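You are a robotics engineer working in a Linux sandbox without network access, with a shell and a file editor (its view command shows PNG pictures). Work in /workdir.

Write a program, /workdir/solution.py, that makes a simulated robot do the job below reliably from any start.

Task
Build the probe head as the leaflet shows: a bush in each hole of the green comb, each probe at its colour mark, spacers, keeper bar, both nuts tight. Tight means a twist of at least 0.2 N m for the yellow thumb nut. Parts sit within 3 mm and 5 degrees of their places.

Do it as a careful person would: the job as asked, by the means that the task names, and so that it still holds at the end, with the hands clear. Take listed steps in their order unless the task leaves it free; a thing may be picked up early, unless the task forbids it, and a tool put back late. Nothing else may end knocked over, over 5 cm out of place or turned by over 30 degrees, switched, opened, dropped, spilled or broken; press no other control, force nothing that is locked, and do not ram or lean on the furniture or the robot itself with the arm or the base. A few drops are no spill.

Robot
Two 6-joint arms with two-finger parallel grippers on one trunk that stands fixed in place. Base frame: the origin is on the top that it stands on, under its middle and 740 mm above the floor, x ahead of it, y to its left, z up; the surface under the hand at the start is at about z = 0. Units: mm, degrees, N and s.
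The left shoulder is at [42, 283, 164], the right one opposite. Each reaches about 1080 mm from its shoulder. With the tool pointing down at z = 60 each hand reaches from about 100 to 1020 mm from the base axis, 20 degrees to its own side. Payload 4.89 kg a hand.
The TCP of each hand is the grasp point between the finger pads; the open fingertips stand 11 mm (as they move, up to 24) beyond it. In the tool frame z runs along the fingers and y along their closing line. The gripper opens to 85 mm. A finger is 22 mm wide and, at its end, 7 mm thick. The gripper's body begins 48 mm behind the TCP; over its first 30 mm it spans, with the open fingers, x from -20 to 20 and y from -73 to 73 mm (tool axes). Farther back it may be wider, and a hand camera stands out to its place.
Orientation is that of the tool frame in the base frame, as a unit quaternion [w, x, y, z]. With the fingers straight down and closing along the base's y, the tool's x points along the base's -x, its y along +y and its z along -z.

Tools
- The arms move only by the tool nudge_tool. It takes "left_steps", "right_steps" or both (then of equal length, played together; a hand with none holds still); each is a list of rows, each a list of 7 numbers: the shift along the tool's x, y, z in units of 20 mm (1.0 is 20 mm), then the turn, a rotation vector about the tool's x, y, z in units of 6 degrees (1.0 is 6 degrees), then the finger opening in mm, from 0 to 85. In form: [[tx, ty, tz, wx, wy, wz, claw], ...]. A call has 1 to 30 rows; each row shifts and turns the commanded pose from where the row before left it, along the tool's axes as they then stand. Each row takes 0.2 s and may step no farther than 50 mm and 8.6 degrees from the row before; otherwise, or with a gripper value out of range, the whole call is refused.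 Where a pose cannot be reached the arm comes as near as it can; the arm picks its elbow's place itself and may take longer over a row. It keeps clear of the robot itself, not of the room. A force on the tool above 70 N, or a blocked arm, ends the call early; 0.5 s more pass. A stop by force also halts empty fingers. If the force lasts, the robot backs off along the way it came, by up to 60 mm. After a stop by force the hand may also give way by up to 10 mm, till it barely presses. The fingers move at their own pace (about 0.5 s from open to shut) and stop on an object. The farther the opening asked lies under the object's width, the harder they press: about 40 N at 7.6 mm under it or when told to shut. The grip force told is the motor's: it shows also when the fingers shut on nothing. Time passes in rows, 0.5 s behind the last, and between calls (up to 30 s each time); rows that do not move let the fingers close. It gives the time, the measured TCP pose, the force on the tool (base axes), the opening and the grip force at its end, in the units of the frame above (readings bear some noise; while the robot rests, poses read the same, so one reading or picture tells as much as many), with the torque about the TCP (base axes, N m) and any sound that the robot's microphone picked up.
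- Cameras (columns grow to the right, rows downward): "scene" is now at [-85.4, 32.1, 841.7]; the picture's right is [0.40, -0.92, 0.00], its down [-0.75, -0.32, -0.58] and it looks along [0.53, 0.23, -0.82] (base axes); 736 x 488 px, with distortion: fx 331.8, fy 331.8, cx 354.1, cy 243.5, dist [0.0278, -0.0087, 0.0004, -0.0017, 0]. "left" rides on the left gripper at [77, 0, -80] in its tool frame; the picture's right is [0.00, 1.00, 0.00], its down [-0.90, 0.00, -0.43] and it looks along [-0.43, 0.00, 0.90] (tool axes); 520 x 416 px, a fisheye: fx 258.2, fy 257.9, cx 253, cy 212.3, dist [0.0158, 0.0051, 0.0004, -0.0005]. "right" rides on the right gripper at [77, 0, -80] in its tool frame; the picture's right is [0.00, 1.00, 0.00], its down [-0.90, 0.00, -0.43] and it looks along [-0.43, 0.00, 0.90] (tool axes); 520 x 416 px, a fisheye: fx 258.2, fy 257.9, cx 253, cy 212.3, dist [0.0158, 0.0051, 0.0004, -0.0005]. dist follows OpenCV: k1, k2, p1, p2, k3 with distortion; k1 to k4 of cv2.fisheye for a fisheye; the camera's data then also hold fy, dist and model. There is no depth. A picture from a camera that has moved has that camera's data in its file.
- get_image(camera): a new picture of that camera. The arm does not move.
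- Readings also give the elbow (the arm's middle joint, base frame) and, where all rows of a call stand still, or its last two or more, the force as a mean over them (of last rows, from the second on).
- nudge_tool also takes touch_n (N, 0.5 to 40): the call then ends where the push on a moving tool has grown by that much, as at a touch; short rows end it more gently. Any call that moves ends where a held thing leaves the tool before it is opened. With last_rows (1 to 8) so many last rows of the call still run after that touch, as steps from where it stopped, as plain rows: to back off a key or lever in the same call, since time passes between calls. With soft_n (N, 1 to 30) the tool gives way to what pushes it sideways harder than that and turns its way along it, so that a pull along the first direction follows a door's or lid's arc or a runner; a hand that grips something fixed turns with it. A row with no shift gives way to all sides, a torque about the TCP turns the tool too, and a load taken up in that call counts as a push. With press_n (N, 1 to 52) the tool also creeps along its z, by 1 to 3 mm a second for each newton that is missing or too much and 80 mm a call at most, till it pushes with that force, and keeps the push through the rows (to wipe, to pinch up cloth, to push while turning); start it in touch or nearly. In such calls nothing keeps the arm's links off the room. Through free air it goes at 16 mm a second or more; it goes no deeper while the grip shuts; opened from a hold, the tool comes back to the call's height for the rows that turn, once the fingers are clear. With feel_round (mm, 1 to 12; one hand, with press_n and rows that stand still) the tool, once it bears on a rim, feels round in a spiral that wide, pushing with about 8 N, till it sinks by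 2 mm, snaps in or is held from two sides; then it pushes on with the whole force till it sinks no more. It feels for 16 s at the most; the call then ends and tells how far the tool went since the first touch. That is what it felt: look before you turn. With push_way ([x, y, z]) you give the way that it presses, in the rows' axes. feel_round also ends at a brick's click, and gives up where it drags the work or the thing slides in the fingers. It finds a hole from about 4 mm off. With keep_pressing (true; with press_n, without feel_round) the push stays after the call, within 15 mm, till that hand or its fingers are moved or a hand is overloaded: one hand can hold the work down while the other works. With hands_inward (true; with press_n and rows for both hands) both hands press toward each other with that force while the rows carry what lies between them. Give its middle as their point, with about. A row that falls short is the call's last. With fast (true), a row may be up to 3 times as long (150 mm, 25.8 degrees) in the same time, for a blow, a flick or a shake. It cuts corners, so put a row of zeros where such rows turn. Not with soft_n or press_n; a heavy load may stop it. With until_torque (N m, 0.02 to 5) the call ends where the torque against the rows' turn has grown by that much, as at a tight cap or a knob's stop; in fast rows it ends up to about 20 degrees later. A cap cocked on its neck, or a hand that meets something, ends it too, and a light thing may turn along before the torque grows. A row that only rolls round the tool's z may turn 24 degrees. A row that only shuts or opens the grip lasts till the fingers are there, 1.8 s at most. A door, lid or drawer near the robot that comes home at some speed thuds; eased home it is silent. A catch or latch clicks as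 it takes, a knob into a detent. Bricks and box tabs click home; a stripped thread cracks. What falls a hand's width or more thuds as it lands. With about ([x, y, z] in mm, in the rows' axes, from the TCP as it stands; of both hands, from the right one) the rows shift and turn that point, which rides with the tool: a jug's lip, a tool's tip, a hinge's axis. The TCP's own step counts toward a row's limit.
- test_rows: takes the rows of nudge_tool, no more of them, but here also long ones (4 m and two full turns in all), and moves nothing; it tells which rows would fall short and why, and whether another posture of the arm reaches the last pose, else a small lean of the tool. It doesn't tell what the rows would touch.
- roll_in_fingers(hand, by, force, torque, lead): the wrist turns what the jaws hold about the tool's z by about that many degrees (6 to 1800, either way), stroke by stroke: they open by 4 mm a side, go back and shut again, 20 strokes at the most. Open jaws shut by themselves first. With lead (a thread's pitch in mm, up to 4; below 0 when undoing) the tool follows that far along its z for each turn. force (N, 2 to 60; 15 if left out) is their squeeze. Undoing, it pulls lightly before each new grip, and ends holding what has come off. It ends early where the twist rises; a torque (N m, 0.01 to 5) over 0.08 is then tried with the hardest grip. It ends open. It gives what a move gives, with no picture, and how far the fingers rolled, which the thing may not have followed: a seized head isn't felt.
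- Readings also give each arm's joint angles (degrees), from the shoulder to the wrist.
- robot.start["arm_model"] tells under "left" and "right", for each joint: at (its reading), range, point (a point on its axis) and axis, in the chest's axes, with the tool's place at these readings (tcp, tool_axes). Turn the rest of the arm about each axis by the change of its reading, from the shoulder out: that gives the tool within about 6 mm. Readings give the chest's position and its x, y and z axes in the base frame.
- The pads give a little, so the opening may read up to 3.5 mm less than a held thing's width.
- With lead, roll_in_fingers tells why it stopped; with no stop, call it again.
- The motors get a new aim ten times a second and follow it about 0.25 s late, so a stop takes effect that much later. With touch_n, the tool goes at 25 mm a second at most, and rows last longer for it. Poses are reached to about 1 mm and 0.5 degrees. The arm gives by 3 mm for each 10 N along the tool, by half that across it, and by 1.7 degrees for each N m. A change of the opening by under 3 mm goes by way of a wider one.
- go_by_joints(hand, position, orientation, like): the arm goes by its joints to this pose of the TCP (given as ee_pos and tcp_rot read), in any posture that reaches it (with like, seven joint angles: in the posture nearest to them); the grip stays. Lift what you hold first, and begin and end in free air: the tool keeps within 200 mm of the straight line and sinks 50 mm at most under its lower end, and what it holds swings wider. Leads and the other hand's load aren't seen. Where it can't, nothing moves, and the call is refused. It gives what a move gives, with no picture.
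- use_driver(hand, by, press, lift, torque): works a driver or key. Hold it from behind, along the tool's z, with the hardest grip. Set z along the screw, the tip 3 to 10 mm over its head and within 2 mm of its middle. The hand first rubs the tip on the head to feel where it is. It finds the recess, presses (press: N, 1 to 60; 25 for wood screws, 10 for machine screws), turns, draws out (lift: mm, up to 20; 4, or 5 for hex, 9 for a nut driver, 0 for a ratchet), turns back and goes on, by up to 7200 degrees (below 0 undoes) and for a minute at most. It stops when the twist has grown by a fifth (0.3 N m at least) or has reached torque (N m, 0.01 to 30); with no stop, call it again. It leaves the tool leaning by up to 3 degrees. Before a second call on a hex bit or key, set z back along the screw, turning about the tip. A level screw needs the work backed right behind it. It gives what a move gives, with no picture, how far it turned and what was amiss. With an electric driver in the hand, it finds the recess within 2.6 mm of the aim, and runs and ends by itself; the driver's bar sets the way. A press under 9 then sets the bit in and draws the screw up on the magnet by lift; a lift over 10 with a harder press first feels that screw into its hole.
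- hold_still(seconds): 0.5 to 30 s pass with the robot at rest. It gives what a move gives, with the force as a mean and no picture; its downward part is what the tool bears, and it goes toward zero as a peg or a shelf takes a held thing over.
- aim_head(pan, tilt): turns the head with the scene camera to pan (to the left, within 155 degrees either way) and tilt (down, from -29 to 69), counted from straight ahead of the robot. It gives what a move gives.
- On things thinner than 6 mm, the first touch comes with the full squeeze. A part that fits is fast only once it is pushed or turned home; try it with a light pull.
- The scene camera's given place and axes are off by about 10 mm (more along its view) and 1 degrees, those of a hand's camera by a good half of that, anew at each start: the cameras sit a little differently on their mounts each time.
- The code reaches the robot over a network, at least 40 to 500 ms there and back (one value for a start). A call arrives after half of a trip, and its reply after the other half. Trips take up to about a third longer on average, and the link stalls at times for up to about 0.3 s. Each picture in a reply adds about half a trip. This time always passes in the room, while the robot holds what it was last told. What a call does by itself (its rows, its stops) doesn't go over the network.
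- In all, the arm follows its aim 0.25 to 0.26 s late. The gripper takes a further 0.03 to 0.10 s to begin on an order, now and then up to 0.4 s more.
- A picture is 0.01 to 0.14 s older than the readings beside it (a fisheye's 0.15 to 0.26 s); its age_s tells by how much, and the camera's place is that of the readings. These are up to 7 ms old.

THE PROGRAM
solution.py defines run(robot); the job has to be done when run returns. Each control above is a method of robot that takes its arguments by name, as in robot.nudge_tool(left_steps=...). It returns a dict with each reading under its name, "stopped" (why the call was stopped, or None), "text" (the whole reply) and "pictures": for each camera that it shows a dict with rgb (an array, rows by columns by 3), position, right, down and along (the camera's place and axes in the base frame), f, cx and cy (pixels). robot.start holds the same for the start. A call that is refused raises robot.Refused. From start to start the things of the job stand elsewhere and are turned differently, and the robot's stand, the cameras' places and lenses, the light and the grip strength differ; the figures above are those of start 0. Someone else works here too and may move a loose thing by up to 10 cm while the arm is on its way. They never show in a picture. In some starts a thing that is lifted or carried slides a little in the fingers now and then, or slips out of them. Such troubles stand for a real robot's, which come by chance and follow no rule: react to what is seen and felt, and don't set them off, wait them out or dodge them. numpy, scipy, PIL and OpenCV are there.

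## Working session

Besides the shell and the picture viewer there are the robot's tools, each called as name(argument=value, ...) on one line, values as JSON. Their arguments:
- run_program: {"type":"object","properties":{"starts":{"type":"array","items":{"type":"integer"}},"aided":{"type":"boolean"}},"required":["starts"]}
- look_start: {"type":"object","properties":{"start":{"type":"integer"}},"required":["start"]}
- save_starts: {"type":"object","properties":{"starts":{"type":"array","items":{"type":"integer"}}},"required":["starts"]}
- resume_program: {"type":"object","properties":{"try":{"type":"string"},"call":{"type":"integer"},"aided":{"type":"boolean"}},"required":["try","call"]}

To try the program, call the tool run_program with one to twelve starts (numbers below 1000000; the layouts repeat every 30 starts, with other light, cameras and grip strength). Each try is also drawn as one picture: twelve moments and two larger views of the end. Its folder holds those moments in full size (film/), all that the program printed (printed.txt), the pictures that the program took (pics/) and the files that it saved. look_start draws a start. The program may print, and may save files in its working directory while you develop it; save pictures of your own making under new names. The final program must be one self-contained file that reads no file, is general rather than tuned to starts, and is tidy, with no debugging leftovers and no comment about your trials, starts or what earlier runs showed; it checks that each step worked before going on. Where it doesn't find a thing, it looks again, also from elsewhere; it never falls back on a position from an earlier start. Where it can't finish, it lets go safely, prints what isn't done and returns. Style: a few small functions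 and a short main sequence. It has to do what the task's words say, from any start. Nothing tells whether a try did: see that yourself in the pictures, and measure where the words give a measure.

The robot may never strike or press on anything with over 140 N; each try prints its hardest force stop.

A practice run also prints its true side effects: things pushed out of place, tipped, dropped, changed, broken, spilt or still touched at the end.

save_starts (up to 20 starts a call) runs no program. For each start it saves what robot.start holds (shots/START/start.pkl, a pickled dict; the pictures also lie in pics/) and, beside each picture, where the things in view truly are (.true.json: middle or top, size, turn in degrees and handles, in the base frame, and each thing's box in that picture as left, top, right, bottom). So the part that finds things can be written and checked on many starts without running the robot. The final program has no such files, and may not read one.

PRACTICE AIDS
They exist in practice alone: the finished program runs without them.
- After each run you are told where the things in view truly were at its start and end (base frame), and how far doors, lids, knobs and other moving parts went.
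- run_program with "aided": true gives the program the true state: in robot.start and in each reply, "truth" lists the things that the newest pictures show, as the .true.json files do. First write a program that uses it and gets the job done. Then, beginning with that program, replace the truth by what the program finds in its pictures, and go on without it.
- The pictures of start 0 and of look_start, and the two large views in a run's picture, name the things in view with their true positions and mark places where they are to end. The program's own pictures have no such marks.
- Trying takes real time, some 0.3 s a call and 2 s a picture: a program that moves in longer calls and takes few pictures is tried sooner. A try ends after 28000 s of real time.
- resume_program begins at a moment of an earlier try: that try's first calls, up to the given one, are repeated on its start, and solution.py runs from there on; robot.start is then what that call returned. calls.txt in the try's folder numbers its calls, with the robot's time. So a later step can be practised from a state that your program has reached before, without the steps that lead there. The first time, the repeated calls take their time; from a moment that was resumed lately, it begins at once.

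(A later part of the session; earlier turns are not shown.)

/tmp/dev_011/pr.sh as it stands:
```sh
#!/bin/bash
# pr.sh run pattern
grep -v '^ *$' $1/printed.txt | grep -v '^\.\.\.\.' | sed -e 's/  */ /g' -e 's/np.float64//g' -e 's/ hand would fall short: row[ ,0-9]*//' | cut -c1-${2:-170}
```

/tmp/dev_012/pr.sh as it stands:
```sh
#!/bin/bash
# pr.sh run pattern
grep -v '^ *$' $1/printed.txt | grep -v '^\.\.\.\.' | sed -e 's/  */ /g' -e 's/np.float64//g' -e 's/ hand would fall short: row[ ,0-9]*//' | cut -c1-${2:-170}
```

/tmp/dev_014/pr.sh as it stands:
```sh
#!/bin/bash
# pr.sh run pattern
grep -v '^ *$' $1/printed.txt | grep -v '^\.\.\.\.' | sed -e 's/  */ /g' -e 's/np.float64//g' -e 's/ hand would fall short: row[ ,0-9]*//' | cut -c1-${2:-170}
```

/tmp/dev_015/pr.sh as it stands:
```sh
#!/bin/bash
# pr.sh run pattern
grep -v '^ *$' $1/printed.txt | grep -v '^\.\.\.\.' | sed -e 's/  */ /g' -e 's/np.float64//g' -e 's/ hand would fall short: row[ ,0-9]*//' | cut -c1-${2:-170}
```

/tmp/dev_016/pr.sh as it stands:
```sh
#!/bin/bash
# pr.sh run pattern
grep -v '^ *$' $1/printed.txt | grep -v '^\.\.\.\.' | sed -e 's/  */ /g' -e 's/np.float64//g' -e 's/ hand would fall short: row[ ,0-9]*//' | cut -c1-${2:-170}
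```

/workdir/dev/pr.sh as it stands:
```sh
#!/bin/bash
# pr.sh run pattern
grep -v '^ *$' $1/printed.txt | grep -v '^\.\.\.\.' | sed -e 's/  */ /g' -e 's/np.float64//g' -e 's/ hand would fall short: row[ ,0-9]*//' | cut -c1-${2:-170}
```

run_program(starts=[36,39,69,66,61,70,71,68,76,77,79,72], aided=true)

```text
start 36: the program ran to its end; ended at 1897 s after 908 calls; force stops 0; side effects: none; picture: runs/016_start36/film.png
truly, at the start (base frame, mm): green probe comb middle [135.0, 131.0, 49.0], turned -9.0 degrees; insulating bush middle [268.0, 475.0, 29.0], turned -90.0 degrees; red contact probe middle [268.0, -105.0, 50.0], turned -90.0 degrees; insulating bush middle [268.0, 415.0, 29.0], turned -90.0 degrees; black contact probe middle [328.0, -105.0, 50.0], turned -90.0 degrees; insulating bush middle [268.0, 355.0, 29.0], turned -90.0 degrees; red contact probe middle [268.0, -165.0, 50.0], turned -90.0 degrees; insulating bush middle [374.0, 512.0, 19.0], turned 85.0 degrees; black contact probe middle [328.0, -165.0, 50.0], turned -90.0 degrees; insulating bush middle [368.0, 372.0, 19.0], turned 76.0 degrees; red contact probe middle [268.0, -225.0, 50.0], turned -90.0 degrees; insulating bush middle [387.0, 325.0, 19.0], turned 105.0 degrees; black contact probe middle [328.0, -225.0, 50.0], turned -90.0 degrees; keeper bar middle [198.0, 455.0, 22.0], turned -90.0 degrees; steel spacer middle [93.0, -93.0, 12.0], turned -145.0 degrees; steel spacer middle [188.0, -193.0, 20.0], turned 15.0 degrees
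truly, at the end (base frame, mm): green probe comb middle [225.0, 129.0, 49.0], turned -10.0 degrees; insulating bush middle [172.0, 139.0, 47.0], turned -132.0 degrees; red contact probe middle [207.0, 132.0, 62.0], turned -132.0 degrees; insulating bush middle [136.0, 144.0, 47.0], turned -121.0 degrees; black contact probe middle [314.0, 114.0, 62.0], turned -147.0 degrees; insulating bush middle [207.0, 132.0, 47.0], turned -110.0 degrees; red contact probe middle [136.0, 144.0, 62.0], turned -119.0 degrees; insulating bush middle [278.0, 120.0, 47.0], turned 49.0 degrees; black contact probe middle [172.0, 139.0, 62.0], turned -116.0 degrees; insulating bush middle [314.0, 114.0, 47.0], turned 59.0 degrees; red contact probe middle [278.0, 120.0, 62.0], turned -115.0 degrees; insulating bush middle [243.0, 127.0, 47.0], turned 86.0 degrees; black contact probe middle [243.0, 126.0, 62.0], turned -116.0 degrees; keeper bar middle [225.0, 129.0, 84.0], turned 170.0 degrees; steel spacer middle [352.0, 108.0, 68.0], turned 114.0 degrees; yellow thumb nut middle [352.0, 108.0, 96.0], turned -151.0 degrees
in, or is held from two sides; the commanded pose is now the measured one
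   #897 1785s ['screw_down'] roll_ z 121.3 [-0.2  0.3  0.6] fingers rolled: 990.0 | strokes: 7
   #898 1853s ['screw_down'] roll_ z 118.6 [-0.4  0.1 -1.1] fingers rolled: 1080.0 | strokes: 7
   #899 1878s ['screw_down'] roll_ z 118.4 [ 0.1  0.8 -1.1] fingers rolled: 124.0 | strokes: 3 | stopped: the twist at the wrist rose to the torque asked for
#899 1878s screw_down ('[351.7 107.7 118.1] yaw 7 p -1.3 l 0.2', [-128, 128]) 
#906 1889s inspect nut [351.  107.6  88.2] t0 s0.62 
The probe head is built.
#908 1896s cpu 202
...................................................................................................................................................................................................................................................................................................................................................................................................................................................................................................................................................................................................................................................................................................................................................................................................................................................................................................................................................................................................................................................................................................................................................................................................................................................................................................................................................................................................................................................................................................................................................................................................................................................................................................................................................................................................................................................................................................................................................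.........................

start 39: the program ran to its end; ended at 1677 s after 714 calls; force stops 0; side effects: none; picture: runs/016_start39/film.png
truly, at the start (base frame, mm): green probe comb middle [208.0, 220.0, 49.0], turned 44.0 degrees; insulating bush middle [368.0, 575.0, 29.0], turned -90.0 degrees; red contact probe middle [368.0, -5.0, 50.0], turned -90.0 degrees; insulating bush middle [367.0, 454.0, 29.0], turned -19.0 degrees; black contact probe middle [428.0, -5.0, 50.0], turned -90.0 degrees; insulating bush middle [413.0, 358.0, 19.0], turned 101.0 degrees; red contact probe middle [368.0, -65.0, 50.0], turned -90.0 degrees; insulating bush middle [481.0, 597.0, 19.0], turned 98.0 degrees; black contact probe middle [428.0, -65.0, 50.0], turned -90.0 degrees; insulating bush middle [473.0, 513.0, 19.0], turned 69.0 degrees; red contact probe middle [368.0, -125.0, 50.0], turned -90.0 degrees; insulating bush middle [471.0, 425.0, 19.0], turned 175.0 degrees; black contact probe middle [428.0, -125.0, 50.0], turned -90.0 degrees; keeper bar middle [298.0, 555.0, 22.0], turned -90.0 degrees; steel spacer middle [246.0, -4.0, 8.0], turned -88.0 degrees; steel spacer middle [324.0, -96.0, 20.0], turned -65.0 degrees
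truly, at the end (base frame, mm): green probe comb middle [236.0, 202.0, 49.0], turned 45.0 degrees; red contact probe middle [276.0, 240.0, 62.0], turned -89.0 degrees; black contact probe middle [249.0, 214.0, 62.0], turned -74.0 degrees; red contact probe middle [173.0, 138.0, 62.0], turned -74.0 degrees; black contact probe middle [197.0, 164.0, 62.0], turned -74.0 degrees; red contact probe middle [224.0, 189.0, 62.0], turned -71.0 degrees; black contact probe middle [300.0, 265.0, 62.0], turned -72.0 degrees; keeper bar middle [237.0, 202.0, 84.0], turned -135.0 degrees; yellow thumb nut middle [146.0, 112.0, 96.0], turned -83.0 degrees; yellow thumb nut middle [327.0, 293.0, 96.0], turned -94.0 degrees; teal t-shirt middle [330.0, -478.0, 48.0], its own corners (two of the hem, then the upper outer ends) [[339.0, -572.0, 7.0], [312.0, -468.0, 6.0], [460.0, -559.0, 16.0], [271.0, -547.0, 5.0]], the middle of its top edge [363.0, -368.0, 9.0], 12% lying open; laundry bin middle [353.0, -470.0, 45.0], turned 0.0 degrees; probe kit board middle [358.0, -105.0, 27.0], turned -90.0 degrees
gain, or is held from two sides; the commanded pose is now the measured one
   #706 1572s ['screw_down'] roll_ z 120.4 [-0.3  0.3 -0.5] fingers rolled: 1090.0 | strokes: 7
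   #707 1642s ['screw_down'] roll_ z 118.0 [ 0.1  0.6 -0.1] fingers rolled: 1080.0 | strokes: 7
   #708 1661s ['screw_down'] roll_ z 117.8 [0.3 0.4 0.6] fingers rolled: 2.0 | strokes: 2 | stopped: the twist at the wrist rose to the torque asked for
#708 1661s screw_down ('[327.2 293.2 118.7] yaw 19 p -0.2 l -0.3', [-128, 128]) 
#711 1665s inspect nut [327.7 293.6  87.6] t0 s0.66 
The probe head is built.
#714 1677s cpu 189
............................................................................................................................................................................................................................................................................................................................................................................................................................................................................................................................................................................................................................................................................................................................................................................................................................................................................................................................................................................................................................................................................................................................................................................................................................................................................................................................................................................................................................................................................................................................................................................................................................................................................................................................................................................................................................................................................................................................................................................

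start 69: the program ran to its end; ended at 2831 s after 1272 calls; force stops 0; side effects: none; picture: runs/016_start69/film.png
truly, at the start (base frame, mm): green probe comb middle [208.0, 220.0, 49.0], turned 44.0 degrees; insulating bush middle [368.0, 575.0, 29.0], turned -90.0 degrees; red contact probe middle [368.0, -5.0, 50.0], turned -90.0 degrees; insulating bush middle [367.0, 454.0, 29.0], turned -19.0 degrees; black contact probe middle [428.0, -5.0, 50.0], turned -90.0 degrees; insulating bush middle [413.0, 358.0, 19.0], turned 101.0 degrees; red contact probe middle [368.0, -65.0, 50.0], turned -90.0 degrees; insulating bush middle [481.0, 597.0, 19.0], turned 98.0 degrees; black contact probe middle [428.0, -65.0, 50.0], turned -90.0 degrees; insulating bush middle [473.0, 513.0, 19.0], turned 69.0 degrees; red contact probe middle [368.0, -125.0, 50.0], turned -90.0 degrees; insulating bush middle [471.0, 425.0, 19.0], turned 175.0 degrees; black contact probe middle [428.0, -125.0, 50.0], turned -90.0 degrees; keeper bar middle [298.0, 555.0, 22.0], turned -90.0 degrees; steel spacer middle [246.0, -4.0, 8.0], turned -88.0 degrees; steel spacer middle [324.0, -96.0, 20.0], turned -65.0 degrees
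truly, at the end (base frame, mm): green probe comb middle [236.0, 202.0, 49.0], turned 44.0 degrees; keeper bar middle [236.0, 202.0, 84.0], turned -136.0 degrees; steel spacer middle [144.0, 113.0, 68.0], turned -23.0 degrees; yellow thumb nut middle [144.0, 113.0, 96.0], turned -74.0 degrees; yellow thumb nut middle [328.0, 291.0, 96.0], turned 56.0 degrees; teal t-shirt middle [330.0, -478.0, 48.0], its own corners (two of the hem, then the upper outer ends) [[339.0, -572.0, 7.0], [312.0, -468.0, 6.0], [460.0, -559.0, 16.0], [271.0, -547.0, 5.0]], the middle of its top edge [363.0, -368.0, 9.0], 12% lying open; laundry bin middle [353.0, -470.0, 45.0], turned 0.0 degrees; probe kit board middle [358.0, -105.0, 27.0], turned -90.0 degrees
r is held from two sides; the commanded pose is now the measured one
   #1265 2728s ['screw_down'] roll_ z 122.1 [0.6 0.1 0.3] fingers rolled: 1040.0 | strokes: 7
   #1266 2797s ['screw_down'] roll_ z 119.2 [ 0.2 -0.2 -0.5] fingers rolled: 1080.0 | strokes: 7
   #1267 2820s ['screw_down'] roll_ z 118.7 [ 0.6 -0.5 -0.3] fingers rolled: 101.0 | strokes: 3 | stopped: the twist at the wrist rose to the torque asked for
#1267 2820s screw_down ('[328.6 291.5 118.4] yaw 34 p -1.6 l 0.1', [-128, 128]) 
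#1270 2823s inspect nut [328.7 291.3  87.9] t0 s0.64 
The probe head is built.
#1272 2831s cpu 407
............................................................................................................................................................................................................................................................................................................................................................................................................................................................................................................................................................................................................................................................................................................................................................................................................................................................................................................................................................................................................................................................................................................................................................................................................................................................................................................................................................................................................................................................................................................................................................................................................................................................................................................................................................................................................................................................................................................................................................................

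start 66: the program ran to its end; ended at 544 s after 353 calls; force stops 0; side effects: none; picture: runs/016_start66/film.png
truly, at the start (base frame, mm): green probe comb middle [135.0, 131.0, 49.0], turned -9.0 degrees; insulating bush middle [268.0, 475.0, 29.0], turned -90.0 degrees; red contact probe middle [268.0, -105.0, 50.0], turned -90.0 degrees; insulating bush middle [268.0, 415.0, 29.0], turned -90.0 degrees; black contact probe middle [328.0, -105.0, 50.0], turned -90.0 degrees; insulating bush middle [268.0, 355.0, 29.0], turned -90.0 degrees; red contact probe middle [268.0, -165.0, 50.0], turned -90.0 degrees; insulating bush middle [374.0, 512.0, 19.0], turned 85.0 degrees; black contact probe middle [328.0, -165.0, 50.0], turned -90.0 degrees; insulating bush middle [368.0, 372.0, 19.0], turned 76.0 degrees; red contact probe middle [268.0, -225.0, 50.0], turned -90.0 degrees; insulating bush middle [387.0, 325.0, 19.0], turned 105.0 degrees; black contact probe middle [328.0, -225.0, 50.0], turned -90.0 degrees; keeper bar middle [198.0, 455.0, 22.0], turned -90.0 degrees; steel spacer middle [93.0, -93.0, 12.0], turned -145.0 degrees; steel spacer middle [188.0, -193.0, 20.0], turned 15.0 degrees
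truly, at the end (base frame, mm): green probe comb middle [293.0, 182.0, 55.0], turned 1.0 degrees; insulating bush middle [275.0, 182.0, 52.0], turned -122.0 degrees; red contact probe middle [268.0, -105.0, 50.0], turned -90.0 degrees; insulating bush middle [203.0, 181.0, 49.0], turned -122.0 degrees; black contact probe middle [328.0, -105.0, 50.0], turned -90.0 degrees; insulating bush middle [239.0, 181.0, 50.0], turned -93.0 degrees; red contact probe middle [268.0, -165.0, 50.0], turned -90.0 degrees; insulating bush middle [347.0, 184.0, 55.0], turned 46.0 degrees; black contact probe middle [328.0, -165.0, 50.0], turned -90.0 degrees; insulating bush middle [311.0, 60.0, 19.0], turned 59.0 degrees; red contact probe middle [268.0, -225.0, 50.0], turned -90.0 degrees; insulating bush middle [310.0, 183.0, 53.0], turned 99.0 degrees; black contact probe middle [328.0, -225.0, 50.0], turned -90.0 degrees; keeper bar middle [198.0, 455.0, 22.0], turned -90.0 degrees; steel spacer middle [93.0, -93.0, 12.0], turned -145.0 degrees; steel spacer middle [188.0, -193.0, 20.0], turned 15.0 degrees
in row 18 (left hand): TOUCH
Trying again: something is in the way of the bush.
#276 392s put_down (37, array([310.,  60.,   0.]), np.float64(1.0))
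#279 395s look_at_held held [ 0.5 -0.  54.4] r [-0.   0.3  0. ] s0.60 
   #281 403s ['put_down'] nudge z 54.9 [ 0.3 -0.6  0.7] stopped in row 5 (left hand): TOUCH
#291 418s inspect None 
#303 431s survey bu62(310,60) buT98_39(200,315) (18 cpu)
Not done: the right camera cannot make out the comb. Still to be fitted: bush, red probe, red probe, red probe, black probe, black probe, black probe, spacer, spacer, keeper bar, nut, nut.
#353 544s cpu 119
............................................................................................................................................................................................................................................................................................................................................................................................................................................................................................................................................................................................................................................................................................................................................................................................................................................................................................................................................................................................................................................................................................................................................................................................................................................................................................................................................................................................................................................................................................................................................................................................................................................................................................................................................................................................................................................................................................................................................................................

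start 61: the simulator could not run this start; take another

start 70: the program ran to its end; ended at 1872 s after 927 calls; force stops 0; side effects: none; picture: runs/016_start70/film.png
truly, at the start (base frame, mm): green probe comb middle [247.0, 152.0, 49.0], turned -148.0 degrees; insulating bush middle [391.0, 508.0, 29.0], turned -47.0 degrees; red contact probe middle [368.0, -105.0, 50.0], turned -90.0 degrees; insulating bush middle [368.0, 415.0, 29.0], turned -90.0 degrees; black contact probe middle [428.0, -105.0, 50.0], turned -90.0 degrees; insulating bush middle [368.0, 355.0, 29.0], turned -90.0 degrees; red contact probe middle [368.0, -165.0, 50.0], turned -90.0 degrees; insulating bush middle [473.0, 517.0, 19.0], turned 1.0 degrees; black contact probe middle [428.0, -165.0, 50.0], turned -90.0 degrees; insulating bush middle [487.0, 414.0, 19.0], turned 48.0 degrees; red contact probe middle [368.0, -225.0, 50.0], turned -90.0 degrees; insulating bush middle [431.0, 243.0, 19.0], turned -68.0 degrees; black contact probe middle [428.0, -225.0, 50.0], turned -90.0 degrees; keeper bar middle [298.0, 455.0, 22.0], turned -90.0 degrees; steel spacer middle [285.0, -67.0, 20.0], turned 48.0 degrees; steel spacer middle [203.0, -135.0, 12.0], turned 30.0 degrees
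truly, at the end (base frame, mm): green probe comb middle [246.0, 152.0, 49.0], turned -149.0 degrees; red contact probe middle [200.0, 124.0, 62.0], turned -86.0 degrees; black contact probe middle [169.0, 106.0, 62.0], turned -85.0 degrees; red contact probe middle [323.0, 198.0, 62.0], turned -81.0 degrees; black contact probe middle [292.0, 179.0, 62.0], turned -72.0 degrees; red contact probe middle [262.0, 162.0, 62.0], turned -74.0 degrees; black contact probe middle [230.0, 143.0, 62.0], turned -71.0 degrees; keeper bar middle [246.0, 152.0, 84.0], turned -149.0 degrees; yellow thumb nut middle [356.0, 218.0, 96.0], turned 17.0 degrees; yellow thumb nut middle [136.0, 86.0, 96.0], turned 119.0 degrees; teal t-shirt middle [330.0, -578.0, 48.0], its own corners (two of the hem, then the upper outer ends) [[339.0, -672.0, 7.0], [312.0, -568.0, 6.0], [460.0, -659.0, 16.0], [271.0, -647.0, 5.0]], the middle of its top edge [363.0, -468.0, 9.0], 12% lying open; laundry bin middle [353.0, -570.0, 45.0], turned 0.0 degrees; probe kit board middle [358.0, -205.0, 27.0], turned -90.0 degrees; probe head leaflet middle [592.0, -114.0, 133.0], turned -93.0 degrees
nce the first touch: [-2.4, -0.1, -2.2] | stopped in row 5 (left hand): it sank and bears again, or is held from two sides; the commanded pose is now the measured one
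   #920 1778s ['screw_down'] roll_ z 120.3 [0.1 0.6 0.1] fingers rolled: 1140.0 | strokes: 7
   #921 1855s ['screw_down'] roll_ z 117.4 [-1.2  0.5  0.2] fingers rolled: 1044.0 | strokes: 8 | stopped: the twist at the wrist rose to the torque asked for
#921 1855s screw_down ('[136.2  86.3 118. ] yaw -128 p -1.1 l -0.1', [-128, 128]) 
#924 1858s inspect nut [136.8  86.2  86.4] t0 s0.75 
The probe head is built.
#927 1872s cpu 219
............................................................................................................................................................................................................................................................................................................................................................................................................................................................................................................................................................................................................................................................................................................................................................................................................................................................................................................................................................................................................................................................................................................................................................................................................................................................................................................................................................................................................................................................................................................................................................................................................................................................................................................................................................................................................................................................................................................................................................................

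start 71: the program ran to its end; ended at 401 s after 224 calls; force stops 0; side effects: none; picture: runs/016_start71/film.png
truly, at the start (base frame, mm): green probe comb middle [261.0, 188.0, 49.0], turned -12.0 degrees; insulating bush middle [361.0, 568.0, 29.0], turned -92.0 degrees; red contact probe middle [368.0, -5.0, 50.0], turned -90.0 degrees; insulating bush middle [359.0, 508.0, 29.0], turned -92.0 degrees; black contact probe middle [428.0, -5.0, 50.0], turned -90.0 degrees; insulating bush middle [344.0, 413.0, 28.0], turned -87.0 degrees; red contact probe middle [368.0, -65.0, 50.0], turned -90.0 degrees; insulating bush middle [421.0, 566.0, 29.0], turned -92.0 degrees; black contact probe middle [428.0, -65.0, 50.0], turned -90.0 degrees; insulating bush middle [419.0, 506.0, 29.0], turned -92.0 degrees; red contact probe middle [368.0, -125.0, 50.0], turned -90.0 degrees; insulating bush middle [409.0, 372.0, 10.0], turned 175.0 degrees; black contact probe middle [428.0, -125.0, 50.0], turned -90.0 degrees; keeper bar middle [291.0, 550.0, 22.0], turned -92.0 degrees; steel spacer middle [175.0, -20.0, 12.0], turned 15.0 degrees; steel spacer middle [330.0, -103.0, 20.0], turned 70.0 degrees
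truly, at the end (base frame, mm): green probe comb middle [271.0, 147.0, 49.0], turned -12.0 degrees; insulating bush middle [289.0, 144.0, 47.0], turned -156.0 degrees; red contact probe middle [368.0, -5.0, 50.0], turned -90.0 degrees; insulating bush middle [183.0, 166.0, 47.0], turned -140.0 degrees; black contact probe middle [428.0, -5.0, 50.0], turned -90.0 degrees; insulating bush middle [324.0, 136.0, 47.0], turned -170.0 degrees; red contact probe middle [368.0, -65.0, 50.0], turned -90.0 degrees; insulating bush middle [254.0, 151.0, 47.0], turned -140.0 degrees; black contact probe middle [428.0, -65.0, 50.0], turned -90.0 degrees; insulating bush middle [218.0, 159.0, 47.0], turned -139.0 degrees; red contact probe middle [368.0, -125.0, 50.0], turned -90.0 degrees; insulating bush middle [359.0, 128.0, 47.0], turned -163.0 degrees; black contact probe middle [428.0, -125.0, 50.0], turned -90.0 degrees; keeper bar middle [291.0, 549.0, 22.0], turned -92.0 degrees; steel spacer middle [175.0, -20.0, 12.0], turned 15.0 degrees; steel spacer middle [330.0, -103.0, 20.0], turned 70.0 degrees
nd finds no clear way.
#219 356s put_down (37, array([410., 240.,   0.]), np.float64(1.0))
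Trying again: the left hand finds no clear way.
#219 356s put_down (37, array([410., 240.,   0.]), np.float64(1.0))
Trying again: the left hand finds no clear way.
Not done: the bush could not be fitted. Still to be fitted: bush, red probe, red probe, red probe, black probe, black probe, black probe, spacer, spacer, keeper bar, nut, nut.
#219 356s put_down (37, array([410., 240.,   0.]), np.float64(1.0))
   #220 388s [] nudge z 86.4 [ 0.9  0.3 -0.6] stopped in row 7 (left hand): TOUCH
#224 401s cpu 389
....................................................................................................................................................................................................................................................................................................................................................................................................................................................................................................................................................................................................................................................................................................................................................................................................................................................................................................................................................................................................................................................................................................................................................................................................................................................................................................................................................................................................................................................................................................................................................................................................................................................................................................................................................................................................................................................................................................................................................................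........

start 68: the program ran to its end; ended at 1301 s after 642 calls; force stops 0; side effects: none; picture: runs/016_start68/film.png
truly, at the start (base frame, mm): green probe comb middle [221.0, 166.0, 49.0], turned 168.0 degrees; insulating bush middle [368.0, 525.0, 29.0], turned -90.0 degrees; red contact probe middle [368.0, -55.0, 50.0], turned -90.0 degrees; insulating bush middle [368.0, 465.0, 29.0], turned -90.0 degrees; black contact probe middle [428.0, -55.0, 50.0], turned -90.0 degrees; insulating bush middle [368.0, 405.0, 29.0], turned -90.0 degrees; red contact probe middle [368.0, -115.0, 50.0], turned -90.0 degrees; insulating bush middle [468.0, 540.0, 19.0], turned -58.0 degrees; black contact probe middle [428.0, -115.0, 50.0], turned -90.0 degrees; insulating bush middle [461.0, 463.0, 29.0], turned -150.0 degrees; red contact probe middle [368.0, -175.0, 50.0], turned -90.0 degrees; insulating bush middle [488.0, 328.0, 19.0], turned 105.0 degrees; black contact probe middle [428.0, -175.0, 50.0], turned -90.0 degrees; keeper bar middle [298.0, 505.0, 22.0], turned -90.0 degrees; steel spacer middle [239.0, -87.0, 12.0], turned 14.0 degrees; steel spacer middle [316.0, -154.0, 20.0], turned 144.0 degrees
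truly, at the end (base frame, mm): green probe comb middle [243.0, 135.0, 49.0], turned 167.0 degrees; red contact probe middle [190.0, 147.0, 62.0], turned -138.0 degrees; insulating bush middle [331.0, 115.0, 47.0], turned -128.0 degrees; black contact probe middle [156.0, 154.0, 62.0], turned -125.0 degrees; insulating bush middle [296.0, 122.0, 47.0], turned -127.0 degrees; red contact probe middle [331.0, 114.0, 62.0], turned -125.0 degrees; black contact probe middle [296.0, 122.0, 62.0], turned -123.0 degrees; red contact probe middle [261.0, 131.0, 62.0], turned -124.0 degrees; black contact probe middle [225.0, 140.0, 62.0], turned -122.0 degrees; keeper bar middle [242.0, 135.0, 84.0], turned 167.0 degrees; steel spacer middle [119.0, 164.0, 68.0], turned -45.0 degrees; steel spacer middle [368.0, 106.0, 68.0], turned 111.0 degrees; yellow thumb nut middle [118.0, 164.0, 96.0], turned -92.0 degrees; yellow thumb nut middle [368.0, 107.0, 96.0], turned -51.0 degrees; teal t-shirt middle [331.0, -528.0, 48.0], its own corners (two of the hem, then the upper outer ends) [[339.0, -622.0, 7.0], [312.0, -517.0, 6.0], [460.0, -608.0, 16.0], [271.0, -597.0, 5.0]], the middle of its top edge [363.0, -418.0, 9.0], 12% lying open; laundry bin middle [353.0, -520.0, 45.0], turned 0.0 degrees
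 or is held from two sides; the commanded pose is now the measured one
   #634 1194s ['screw_down'] roll_ z 120.7 [-0.2  0.2  0.4] fingers rolled: 1090.0 | strokes: 7
   #635 1254s ['screw_down'] roll_ z 118.2 [-0.4  0.4  0.5] fingers rolled: 890.0 | strokes: 6
   #636 1285s ['screw_down'] roll_ z 117.7 [-0.2  0.5 -0.5] fingers rolled: 183.0 | strokes: 4 | stopped: the twist at the wrist rose to the torque asked for
#636 1285s screw_down ('[118.4 163.6 118.8] yaw -24 p -0.0 l -0.4', [-128, 128]) 
#639 1288s inspect nut [118.8 162.4  87.1] t0 s0.65 
The probe head is built.
#642 1301s cpu 133
.........................................................................................................................................................................................................................................................................................................................................................................................................................................................................................................................................................................................................................................................................................................................................................................................................................................................................................................................................................................................................................................................................................................................................................................................................................................................................................................................................................................................................................................................................................................................................................................................................................................................................................................................................................................................................................................................................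...................................................................................................

start 76: the program ran to its end; ended at 1218 s after 569 calls; force stops 0; side effects: none; picture: runs/016_start76/film.png
truly, at the start (base frame, mm): green probe comb middle [258.0, 252.0, 49.0], turned 138.0 degrees; insulating bush middle [368.0, 625.0, 29.0], turned -90.0 degrees; red contact probe middle [368.0, 45.0, 50.0], turned -90.0 degrees; insulating bush middle [368.0, 565.0, 29.0], turned -90.0 degrees; black contact probe middle [428.0, 45.0, 50.0], turned -90.0 degrees; insulating bush middle [397.0, 355.0, 10.0], turned 140.0 degrees; red contact probe middle [368.0, -15.0, 50.0], turned -90.0 degrees; insulating bush middle [470.0, 644.0, 19.0], turned -53.0 degrees; black contact probe middle [428.0, -15.0, 50.0], turned -90.0 degrees; insulating bush middle [466.0, 571.0, 19.0], turned -83.0 degrees; red contact probe middle [368.0, -75.0, 50.0], turned -90.0 degrees; insulating bush middle [493.0, 480.0, 19.0], turned 32.0 degrees; black contact probe middle [428.0, -75.0, 50.0], turned -90.0 degrees; keeper bar middle [298.0, 605.0, 22.0], turned -90.0 degrees; steel spacer middle [296.0, 73.0, 20.0], turned 32.0 degrees; steel spacer middle [169.0, 24.0, 12.0], turned 122.0 degrees
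truly, at the end (base frame, mm): green probe comb middle [317.0, 191.0, 49.0], turned 179.0 degrees; insulating bush middle [371.0, 189.0, 47.0], turned -152.0 degrees; red contact probe middle [335.0, 190.0, 62.0], turned -139.0 degrees; insulating bush middle [407.0, 189.0, 47.0], turned -138.0 degrees; black contact probe middle [299.0, 191.0, 62.0], turned -128.0 degrees; insulating bush middle [263.0, 192.0, 47.0], turned -130.0 degrees; red contact probe middle [407.0, 189.0, 62.0], turned -130.0 degrees; insulating bush middle [299.0, 192.0, 47.0], turned -76.0 degrees; black contact probe middle [371.0, 190.0, 62.0], turned -122.0 degrees; red contact probe middle [263.0, 193.0, 62.0], turned -130.0 degrees; insulating bush middle [335.0, 191.0, 47.0], turned -1.0 degrees; black contact probe middle [227.0, 193.0, 62.0], turned -114.0 degrees; keeper bar middle [317.0, 192.0, 84.0], turned 178.0 degrees; steel spacer middle [446.0, 188.0, 68.0], turned -23.0 degrees; yellow thumb nut middle [189.0, 194.0, 96.0], turned -140.0 degrees; yellow thumb nut middle [445.0, 188.0, 96.0], turned 108.0 degrees
ain, or is held from two sides; the commanded pose is now the measured one
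   #562 1115s ['screw_down'] roll_ z 122.1 [-0.1  0.3 -0.6] fingers rolled: 980.0 | strokes: 6
   #563 1184s ['screw_down'] roll_ z 119.6 [0.4 0.2 0.4] fingers rolled: 1080.0 | strokes: 7
   #564 1208s ['screw_down'] roll_ z 119.0 [-0.2  0.4  0.2] fingers rolled: 124.0 | strokes: 3 | stopped: the twist at the wrist rose to the torque asked for
#564 1208s screw_down ('[189.6 194.5 119.5] yaw 18 p -0.4 l -0.6', [-128, 128]) 
#567 1211s inspect nut [190.6 194.7  86.6] t0 s0.67 
The probe head is built.
#569 1217s cpu 109
....................................................................................................................................................................................................................................................................................................................................................................................................................................................................................................................................................................................................................................................................................................................................................................................................................................................................................................................................................................................................................................................................................................................................................................................................................................................................................................................................................................................................................................................................................................................................................................................................................................................................................................................................................................................................................................................................................................................................................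........................

start 77: the program ran to its end; ended at 1027 s after 517 calls; force stops 0; side effects: none; picture: runs/016_start77/film.png
truly, at the start (base frame, mm): green probe comb middle [263.0, 179.0, 49.0], turned -170.0 degrees; insulating bush middle [368.0, 575.0, 29.0], turned -90.0 degrees; red contact probe middle [368.0, -5.0, 50.0], turned -90.0 degrees; insulating bush middle [368.0, 515.0, 29.0], turned -90.0 degrees; black contact probe middle [428.0, -5.0, 50.0], turned -90.0 degrees; insulating bush middle [368.0, 455.0, 29.0], turned -90.0 degrees; red contact probe middle [368.0, -65.0, 50.0], turned -90.0 degrees; insulating bush middle [467.0, 570.0, 19.0], turned 141.0 degrees; black contact probe middle [428.0, -65.0, 50.0], turned -90.0 degrees; insulating bush middle [469.0, 498.0, 19.0], turned 102.0 degrees; red contact probe middle [368.0, -125.0, 50.0], turned -90.0 degrees; insulating bush middle [486.0, 418.0, 19.0], turned 59.0 degrees; black contact probe middle [428.0, -125.0, 50.0], turned -90.0 degrees; keeper bar middle [298.0, 555.0, 22.0], turned -90.0 degrees; steel spacer middle [260.0, 35.0, 20.0], turned -130.0 degrees; steel spacer middle [120.0, -19.0, 12.0], turned -3.0 degrees
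truly, at the end (base frame, mm): green probe comb middle [263.0, 178.0, 49.0], turned -170.0 degrees; red contact probe middle [210.0, 169.0, 62.0], turned -122.0 degrees; black contact probe middle [175.0, 164.0, 62.0], turned -109.0 degrees; red contact probe middle [281.0, 181.0, 62.0], turned -109.0 degrees; black contact probe middle [316.0, 187.0, 62.0], turned -113.0 degrees; red contact probe middle [352.0, 192.0, 62.0], turned -110.0 degrees; black contact probe middle [244.0, 176.0, 62.0], turned -96.0 degrees; keeper bar middle [264.0, 178.0, 84.0], turned -171.0 degrees; yellow thumb nut middle [137.0, 157.0, 96.0], turned 167.0 degrees; yellow thumb nut middle [389.0, 199.0, 96.0], turned -138.0 degrees; teal t-shirt middle [330.0, -478.0, 48.0], its own corners (two of the hem, then the upper outer ends) [[339.0, -572.0, 7.0], [312.0, -468.0, 6.0], [460.0, -559.0, 16.0], [271.0, -547.0, 5.0]], the middle of its top edge [363.0, -368.0, 9.0], 12% lying open; laundry bin middle [353.0, -470.0, 45.0], turned 0.0 degrees; probe kit board middle [358.0, -105.0, 27.0], turned -90.0 degrees
 bears again, or is held from two sides; the commanded pose is now the measured one
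   #510 925s ['screw_down'] roll_ z 121.3 [0.4 0.2 0.5] fingers rolled: 990.0 | strokes: 7
   #511 994s ['screw_down'] roll_ z 118.0 [0.1 0.3 0.1] fingers rolled: 1080.0 | strokes: 7
   #512 1018s ['screw_down'] roll_ z 117.8 [-0.7 -1.   0.3] fingers rolled: 148.0 | strokes: 3 | stopped: the twist at the wrist rose to the torque asked for
#512 1018s screw_down ('[136.6 156.9 117.4] yaw 7 p 0.7 l 0.2', [-128, 128]) 
#515 1021s inspect nut [136.9 157.4  87.2] t0 s0.63 
The probe head is built.
#517 1027s cpu 68
.............................................................................................................................................................................................................................................................................................................................................................................................................................................................................................................................................................................................................................................................................................................................................................................................................................................................................................................................................................................................................................................................................................................................................................................................................................................................................................................................................................................................................................................................................................................................................................................................................................................................................................................................................................................................................................................................................................................................................................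...............

start 79: the program ran to its end; ended at 1405 s after 729 calls; force stops 0; side effects: none; picture: runs/016_start79/film.png
truly, at the start (base frame, mm): green probe comb middle [198.0, 168.0, 49.0], turned -145.0 degrees; insulating bush middle [367.0, 563.0, 27.0], turned -176.0 degrees; red contact probe middle [368.0, -55.0, 50.0], turned -90.0 degrees; insulating bush middle [368.0, 465.0, 29.0], turned -90.0 degrees; black contact probe middle [428.0, -55.0, 50.0], turned -90.0 degrees; insulating bush middle [356.0, 335.0, 19.0], turned 82.0 degrees; red contact probe middle [368.0, -115.0, 50.0], turned -90.0 degrees; insulating bush middle [489.0, 550.0, 19.0], turned 152.0 degrees; black contact probe middle [428.0, -115.0, 50.0], turned -90.0 degrees; insulating bush middle [462.0, 461.0, 29.0], turned -60.0 degrees; red contact probe middle [368.0, -175.0, 50.0], turned -90.0 degrees; insulating bush middle [472.0, 343.0, 13.0], turned 48.0 degrees; black contact probe middle [428.0, -175.0, 50.0], turned -90.0 degrees; keeper bar middle [298.0, 505.0, 22.0], turned -90.0 degrees; steel spacer middle [222.0, -79.0, 12.0], turned 47.0 degrees; steel spacer middle [317.0, -106.0, 20.0], turned 35.0 degrees
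truly, at the end (base frame, mm): green probe comb middle [198.0, 169.0, 49.0], turned -146.0 degrees; red contact probe middle [153.0, 140.0, 62.0], turned -89.0 degrees; black contact probe middle [242.0, 199.0, 62.0], turned -92.0 degrees; red contact probe middle [213.0, 180.0, 62.0], turned -84.0 degrees; black contact probe middle [182.0, 159.0, 62.0], turned -82.0 degrees; black contact probe middle [123.0, 120.0, 62.0], turned -77.0 degrees; keeper bar middle [197.0, 169.0, 84.0], turned -146.0 degrees; yellow thumb nut middle [91.0, 98.0, 96.0], turned -133.0 degrees; yellow thumb nut middle [304.0, 241.0, 96.0], turned 73.0 degrees; teal t-shirt middle [330.0, -528.0, 48.0], its own corners (two of the hem, then the upper outer ends) [[339.0, -622.0, 7.0], [312.0, -518.0, 6.0], [460.0, -609.0, 16.0], [271.0, -597.0, 5.0]], the middle of its top edge [363.0, -418.0, 9.0], 12% lying open; laundry bin middle [353.0, -520.0, 45.0], turned 0.0 degrees; probe kit board middle [358.0, -155.0, 27.0], turned -90.0 degrees; probe head leaflet middle [583.0, -66.0, 133.0], turned -92.0 degrees
gain, or is held from two sides; the commanded pose is now the measured one
   #721 1306s ['screw_down'] roll_ z 119.2 [-0.3 -0.2 -0.5] fingers rolled: 1150.0 | strokes: 7
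   #722 1374s ['screw_down'] roll_ z 116.5 [ 0.1  0.1 -0.3] fingers rolled: 905.0 | strokes: 7
   #723 1389s ['screw_down'] roll_ z 116.2 [-0.1  0.2  1.1] fingers rolled: 85.0 | strokes: 3 | stopped: the twist at the wrist rose to the torque asked for
#723 1389s screw_down ('[ 92.2  98.6 116.8] yaw -156 p 1.0 l 0.5', [-128, 128]) 
#726 1392s inspect nut [87.8 95.4 82.9] t0 s0.77 
The probe head is built.
#729 1405s cpu 182
............................................................................................................................................................................................................................................................................................................................................................................................................................................................................................................................................................................................................................................................................................................................................................................................................................................................................................................................................................................................................................................................................................................................................................................................................................................................................................................................................................................................................................................................................................................................................................................................................................................................................................................................................................................................................................................................................................................................................................................

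start 72: the program ran to its end; ended at 1341 s after 736 calls; force stops 0; side effects: none; picture: runs/016_start72/film.png
truly, at the start (base frame, mm): green probe comb middle [274.0, 176.0, 49.0], turned 173.0 degrees; insulating bush middle [364.0, 515.0, 27.0], turned -124.0 degrees; red contact probe middle [368.0, -105.0, 50.0], turned -90.0 degrees; insulating bush middle [368.0, 415.0, 29.0], turned -90.0 degrees; black contact probe middle [428.0, -105.0, 50.0], turned -90.0 degrees; insulating bush middle [343.0, 315.0, 27.0], turned 162.0 degrees; red contact probe middle [368.0, -165.0, 50.0], turned -90.0 degrees; insulating bush middle [436.0, 517.0, 27.0], turned -119.0 degrees; black contact probe middle [428.0, -165.0, 50.0], turned -90.0 degrees; insulating bush middle [428.0, 415.0, 29.0], turned -90.0 degrees; red contact probe middle [368.0, -225.0, 50.0], turned -90.0 degrees; insulating bush middle [455.0, 295.0, 19.0], turned -31.0 degrees; black contact probe middle [428.0, -225.0, 50.0], turned -90.0 degrees; keeper bar middle [298.0, 455.0, 22.0], turned -90.0 degrees; steel spacer middle [294.0, -42.0, 8.0], turned -6.0 degrees; steel spacer middle [281.0, -191.0, 20.0], turned 0.0 degrees
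truly, at the end (base frame, mm): green probe comb middle [271.0, 155.0, 49.0], turned 174.0 degrees; insulating bush middle [361.0, 146.0, 47.0], turned -120.0 degrees; keeper bar middle [271.0, 155.0, 84.0], turned 174.0 degrees; steel spacer middle [398.0, 141.0, 68.0], turned -28.0 degrees; yellow thumb nut middle [144.0, 168.0, 96.0], turned 0.0 degrees; yellow thumb nut middle [398.0, 141.0, 96.0], turned -133.0 degrees; teal t-shirt middle [331.0, -578.0, 48.0], its own corners (two of the hem, then the upper outer ends) [[339.0, -672.0, 7.0], [312.0, -567.0, 6.0], [460.0, -658.0, 16.0], [271.0, -647.0, 5.0]], the middle of its top edge [363.0, -468.0, 9.0], 12% lying open; laundry bin middle [353.0, -570.0, 45.0], turned 0.0 degrees; probe kit board middle [358.0, -205.0, 27.0], turned -90.0 degrees; probe head leaflet middle [589.0, -106.0, 133.0], turned -89.0 degrees
 again, or is held from two sides; the commanded pose is now the measured one
   #729 1254s ['screw_down'] roll_ z 120.3 [0.  0.4 1.1] fingers rolled: 1160.0 | strokes: 7
   #730 1321s ['screw_down'] roll_ z 116.2 [ 0.6 -0.1 -0.4] fingers rolled: 998.0 | strokes: 7
   #731 1332s ['screw_down'] roll_ z 116.3 [0.2 0.1 0.3] fingers rolled: 11.0 | strokes: 2 | stopped: the twist at the wrist rose to the torque asked for
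#731 1332s screw_down ('[143.5 168.7 116.5] yaw -22 p -0.3 l -0.5', [-128, 128]) 
#734 1335s inspect nut [144.2 168.4  87.4] t0 s0.65 
The probe head is built.
#736 1341s cpu 165
............................................................................................................................................................................................................................................................................................................................................................................................................................................................................................................................................................................................................................................................................................................................................................................................................................................................................................................................................................................................................................................................................................................................................................................................................................................................................................................................................................................................................................................................................................................................................................................................................................................................................................................................................................................................................................................................................................................................................................................
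```

```bash
cd /workdir; dev/pr.sh runs/016_start66 190 | grep -v "test \[" | tail -n 62
```

```text
#153 211s pick ('held [ 0.2 0. 54. ] r [ 0. -0.3 0. ] s0.00', 23.6) 
#156 215s look_at_held held [ 0.2 0. 54.2] r [-0. -0.3 0. ] s0.57 
 #157 219s ['aim'] nudge z 116.8 [ 0. -0.6 0.5] stopped in row 19 (left hand): TOUCH
#158 219s look_at_held held [ 0.2 0. 54.2] r [ 0. -0.3 0. ] s0.65 
#160 221s look_at_held held [ 0.2 0. 54.2] r [ 0. -0.3 0. ] s0.64 
#161 222s aim ('[310.8 182.7 115.8] yaw 2 p -0.1 l 0.0', '[292.9 182.6 0. ] t0 s0.33') 
 #163 226s ['insert'] nudge z 88.6 [-0.1 0.2 2.3] stopped in row 6 (left hand): TOUCH
#166 228s inspect bush [313.9 183.1 29.2] t0 s0.66 
#166 228s add =========== bush 54
#166 228s examine 
#168 228s pick ('left', 'bush [374.4 512.4 0.8] t0 s0.64', '[374.4 512.4 54.8] yaw 40 p 0.0 l 0.0')
#171 234s look_closely d [ 0.3 -0.2 -0.1] s0.71 
#174 238s look_closely d [0.1 0. 0.1] s0.72 
#177 242s pick ('held [-0.5 -0. 54.9] r [ 0. -0. 0.] s0.00', 24.0) 
#180 246s look_at_held held [-0.5 -0.1 55.5] r [ 0. -0. 0.] s0.54 
 #181 251s ['aim'] nudge z 119.2 [-0.4 -0.2 0.9] stopped in row 18 (left hand): TOUCH
Trying again: something is in the way of the bush.
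#185 254s look_at_held held [-0.5 -0.1 55.5] r [ 0. -0. 0.] s0.54 
#187 258s look_at_held held [-0.5 0. 55.6] r [ 0. -0. 0.] s0.59 
#189 260s look_at_held held [ 1.9 -0. 56.6] r [-0. 6. 0.] s0.64 
#191 261s look_at_held held [ 2. 0.1 56.9] r [-0. 6. 0.] s0.57 
#197 267s look_at_held held [ 2. 0.4 56.9] r [-0. 6. 0.] s0.45 
#199 272s look_at_held held [ 2. 0.1 56.8] r [-0. 6. 0.] s0.55 
#200 273s aim ('[345.7 183.3 118.3] yaw 2 p 6.2 l -0.1', '[296.2 182.1 0. ] t0 s0.30') 
 #202 277s ['insert'] nudge z 90.7 [-0.4 0.8 1.3] stopped in row 6 (left hand): TOUCH
#205 280s inspect bush [355.3 182.4 27. ] t0 s0.38 
#205 280s add =========== bush 90
#205 280s examine 
#207 280s pick ('left', 'bush [368.5 372.5 0.4] t0 s0.60', '[368.5 372.5 54.4] yaw -1 p 0.0 l 0.0')
#210 283s look_closely d [ 0.3 -0.4 -0. ] s0.47 
#213 287s look_closely d [ 0.1 0. -0.2] s0.49 
#216 291s pick ('held [-0.3 0. 54.4] r [ 0. -0. 0.] s0.00', 23.6) 
#219 294s look_at_held held [-0.3 -0.1 54.6] r [-0. -0. -0.] s0.53 
 #220 299s ['aim'] nudge z 119.9 [ 1.4 -0.9 3.1] stopped in row 19 (left hand): TOUCH
Trying again: something is in the way of the bush.
#224 302s look_at_held held [-0.3 -0.1 54.6] r [-0. -0. 0.] s0.53 
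#227 304s look_at_held held [-0.3 -0. 54.7] r [-0. -0. -0.] s0.54 
 #228 308s ['aim'] nudge z 119.8 [ 0.3 -1. 1. ] stopped in row 19 (left hand): TOUCH
Trying again: something is in the way of the bush.
#229 310s put_down (37, array([310., 60., 0.]), (1.0))
#232 313s look_at_held held [-0.3 -0.2 54.6] r [-0. -0. 0.] s0.59 
 #234 321s ['put_down'] nudge z 54.1 [-0.1 0.6 -0.2] stopped in row 7 (left hand): TOUCH
#244 336s inspect None 
#256 348s survey bu61(309,59) (18 cpu)
#256 348s examine 
#258 348s pick ('left', 'bush [309.6 59.5 0.4] t0 s0.62', '[309.6 59.5 54.4] yaw -44 p 0.0 l 0.0')
#261 369s look_closely d [ 0.1 -0.1 -0. ] s0.66 
#263 372s look_closely d [-0.2 -0.1 0.4] s0.65 
#266 376s pick ('held [ 0.5 0. 54.7] r [0. 0.3 0. ] s0.00', 24.1) 
#269 379s look_at_held held [ 0.5 -0.1 54.4] r [-0. 0.3 0. ] s0.53 
 #270 384s ['aim'] nudge z 120.2 [ 0.1 -0.2 1.4] stopped in row 19 (left hand): TOUCH
Trying again: something is in the way of the bush.
#274 387s look_at_held held [ 0.5 -0.1 54.4] r [-0. 0.3 0. ] s0.54 
 #275 391s ['aim'] nudge z 120.2 [-0.4 0.1 0.7] stopped in row 18 (left hand): TOUCH
Trying again: something is in the way of the bush.
#276 392s put_down (37, array([310., 60., 0.]), (1.0))
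#279 395s look_at_held held [ 0.5 -0. 54.4] r [-0. 0.3 0. ] s0.60 
 #281 403s ['put_down'] nudge z 54.9 [ 0.3 -0.6 0.7] stopped in row 5 (left hand): TOUCH
#291 418s inspect None 
#303 431s survey bu62(310,60) buT98_39(200,315) (18 cpu)
Not done: the right camera cannot make out the comb. Still to be fitted: bush, red probe, red probe, red probe, black probe, black probe, black probe, spacer, spacer, keeper bar, nut, nut.
#353 544s cpu 119
```

```bash
cd /workdir; dev/pr.sh runs/016_start71 190 | awk '/= bush 90/{f=1} f' | head -n 40
```

```text
#194 309s add =========== bush 90
#198 314s look_closely d [ 0.4 -0. 0. ] s0.47 
#198 314s examine ('bush [404.5 389.4 7.7] t82 s0.56', 'bush [404.9 389.4 7.7] t82 s0.47') 
#200 314s pick ('left', 'bush [404.9 389.4 7.7] t82 s0.47', '[414.7 350.9 31.7] yaw 104 p 30.0 l 0.0')
#203 321s look_closely d [-0.1 -0.5 0.1] s0.56 
#205 324s look_closely d [ 0. 0.1 -0. ] s0.56 
#208 328s pick ('held [-22.4 -0. 40.1] r [ 0. -52. 0.] s0.00', 21.8) 
#212 339s look_at_held held [-23.5 -0.1 35.2] r [ 0. -52. 0.] s0.55 
#214 345s look_at_held held [-24.2 -0.1 34.4] r [ 0. -52. 0.] s0.70 
#215 346s aim ('[346.1 126.9 101.2] yaw -177 p -52.4 l -0.2', '[270.1 146.7 -0. ] t0 s0.48') 
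 #216 348s ['insert'] nudge z 98.1 [-0.2 0.3 0.5] stopped in row 4 (left hand): TOUCH
 #217 353s ['insert'] nudge z 83.0 [ 1.9 -1.3 1.1] the left tool went since the first touch: [-2.4, -0.5, -15.0] | stopped in row 5 (left hand): it sank and bears again, or is held from two 
 #218 354s ['insert'] nudge z 82.7 [ 3.7 -0.8 -0.8] stopped in row 2 (left hand): TOUCH
Trying again: the bush did not go in.
Trying again: the left hand finds no clear way.
#219 356s put_down (37, array([410., 240., 0.]), (1.0))
Trying again: the left hand finds no clear way.
#219 356s put_down (37, array([410., 240., 0.]), (1.0))
Trying again: the left hand finds no clear way.
#219 356s put_down (37, array([410., 240., 0.]), (1.0))
Trying again: the left hand finds no clear way.
#219 356s put_down (37, array([410., 240., 0.]), (1.0))
Trying again: the left hand finds no clear way.
#219 356s put_down (37, array([410., 240., 0.]), (1.0))
Trying again: the left hand finds no clear way.
#219 356s put_down (37, array([410., 240., 0.]), (1.0))
Trying again: the left hand finds no clear way.
#219 356s put_down (37, array([410., 240., 0.]), (1.0))
Trying again: the left hand finds no clear way.
#219 356s put_down (37, array([410., 240., 0.]), (1.0))
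Trying again: the left hand finds no clear way.
#219 356s put_down (37, array([410., 240., 0.]), (1.0))
Trying again: the left hand finds no clear way.
#219 356s put_down (37, array([410., 240., 0.]), (1.0))
Trying again: the left hand finds no clear way.
#219 356s put_down (37, array([410., 240., 0.]), (1.0))
Trying again: the left hand finds no clear way.
#219 356s put_down (37, array([410., 240., 0.]), (1.0))
Trying again: the left hand finds no clear way.
#219 356s put_down (37, array([410., 240., 0.]), (1.0))
```

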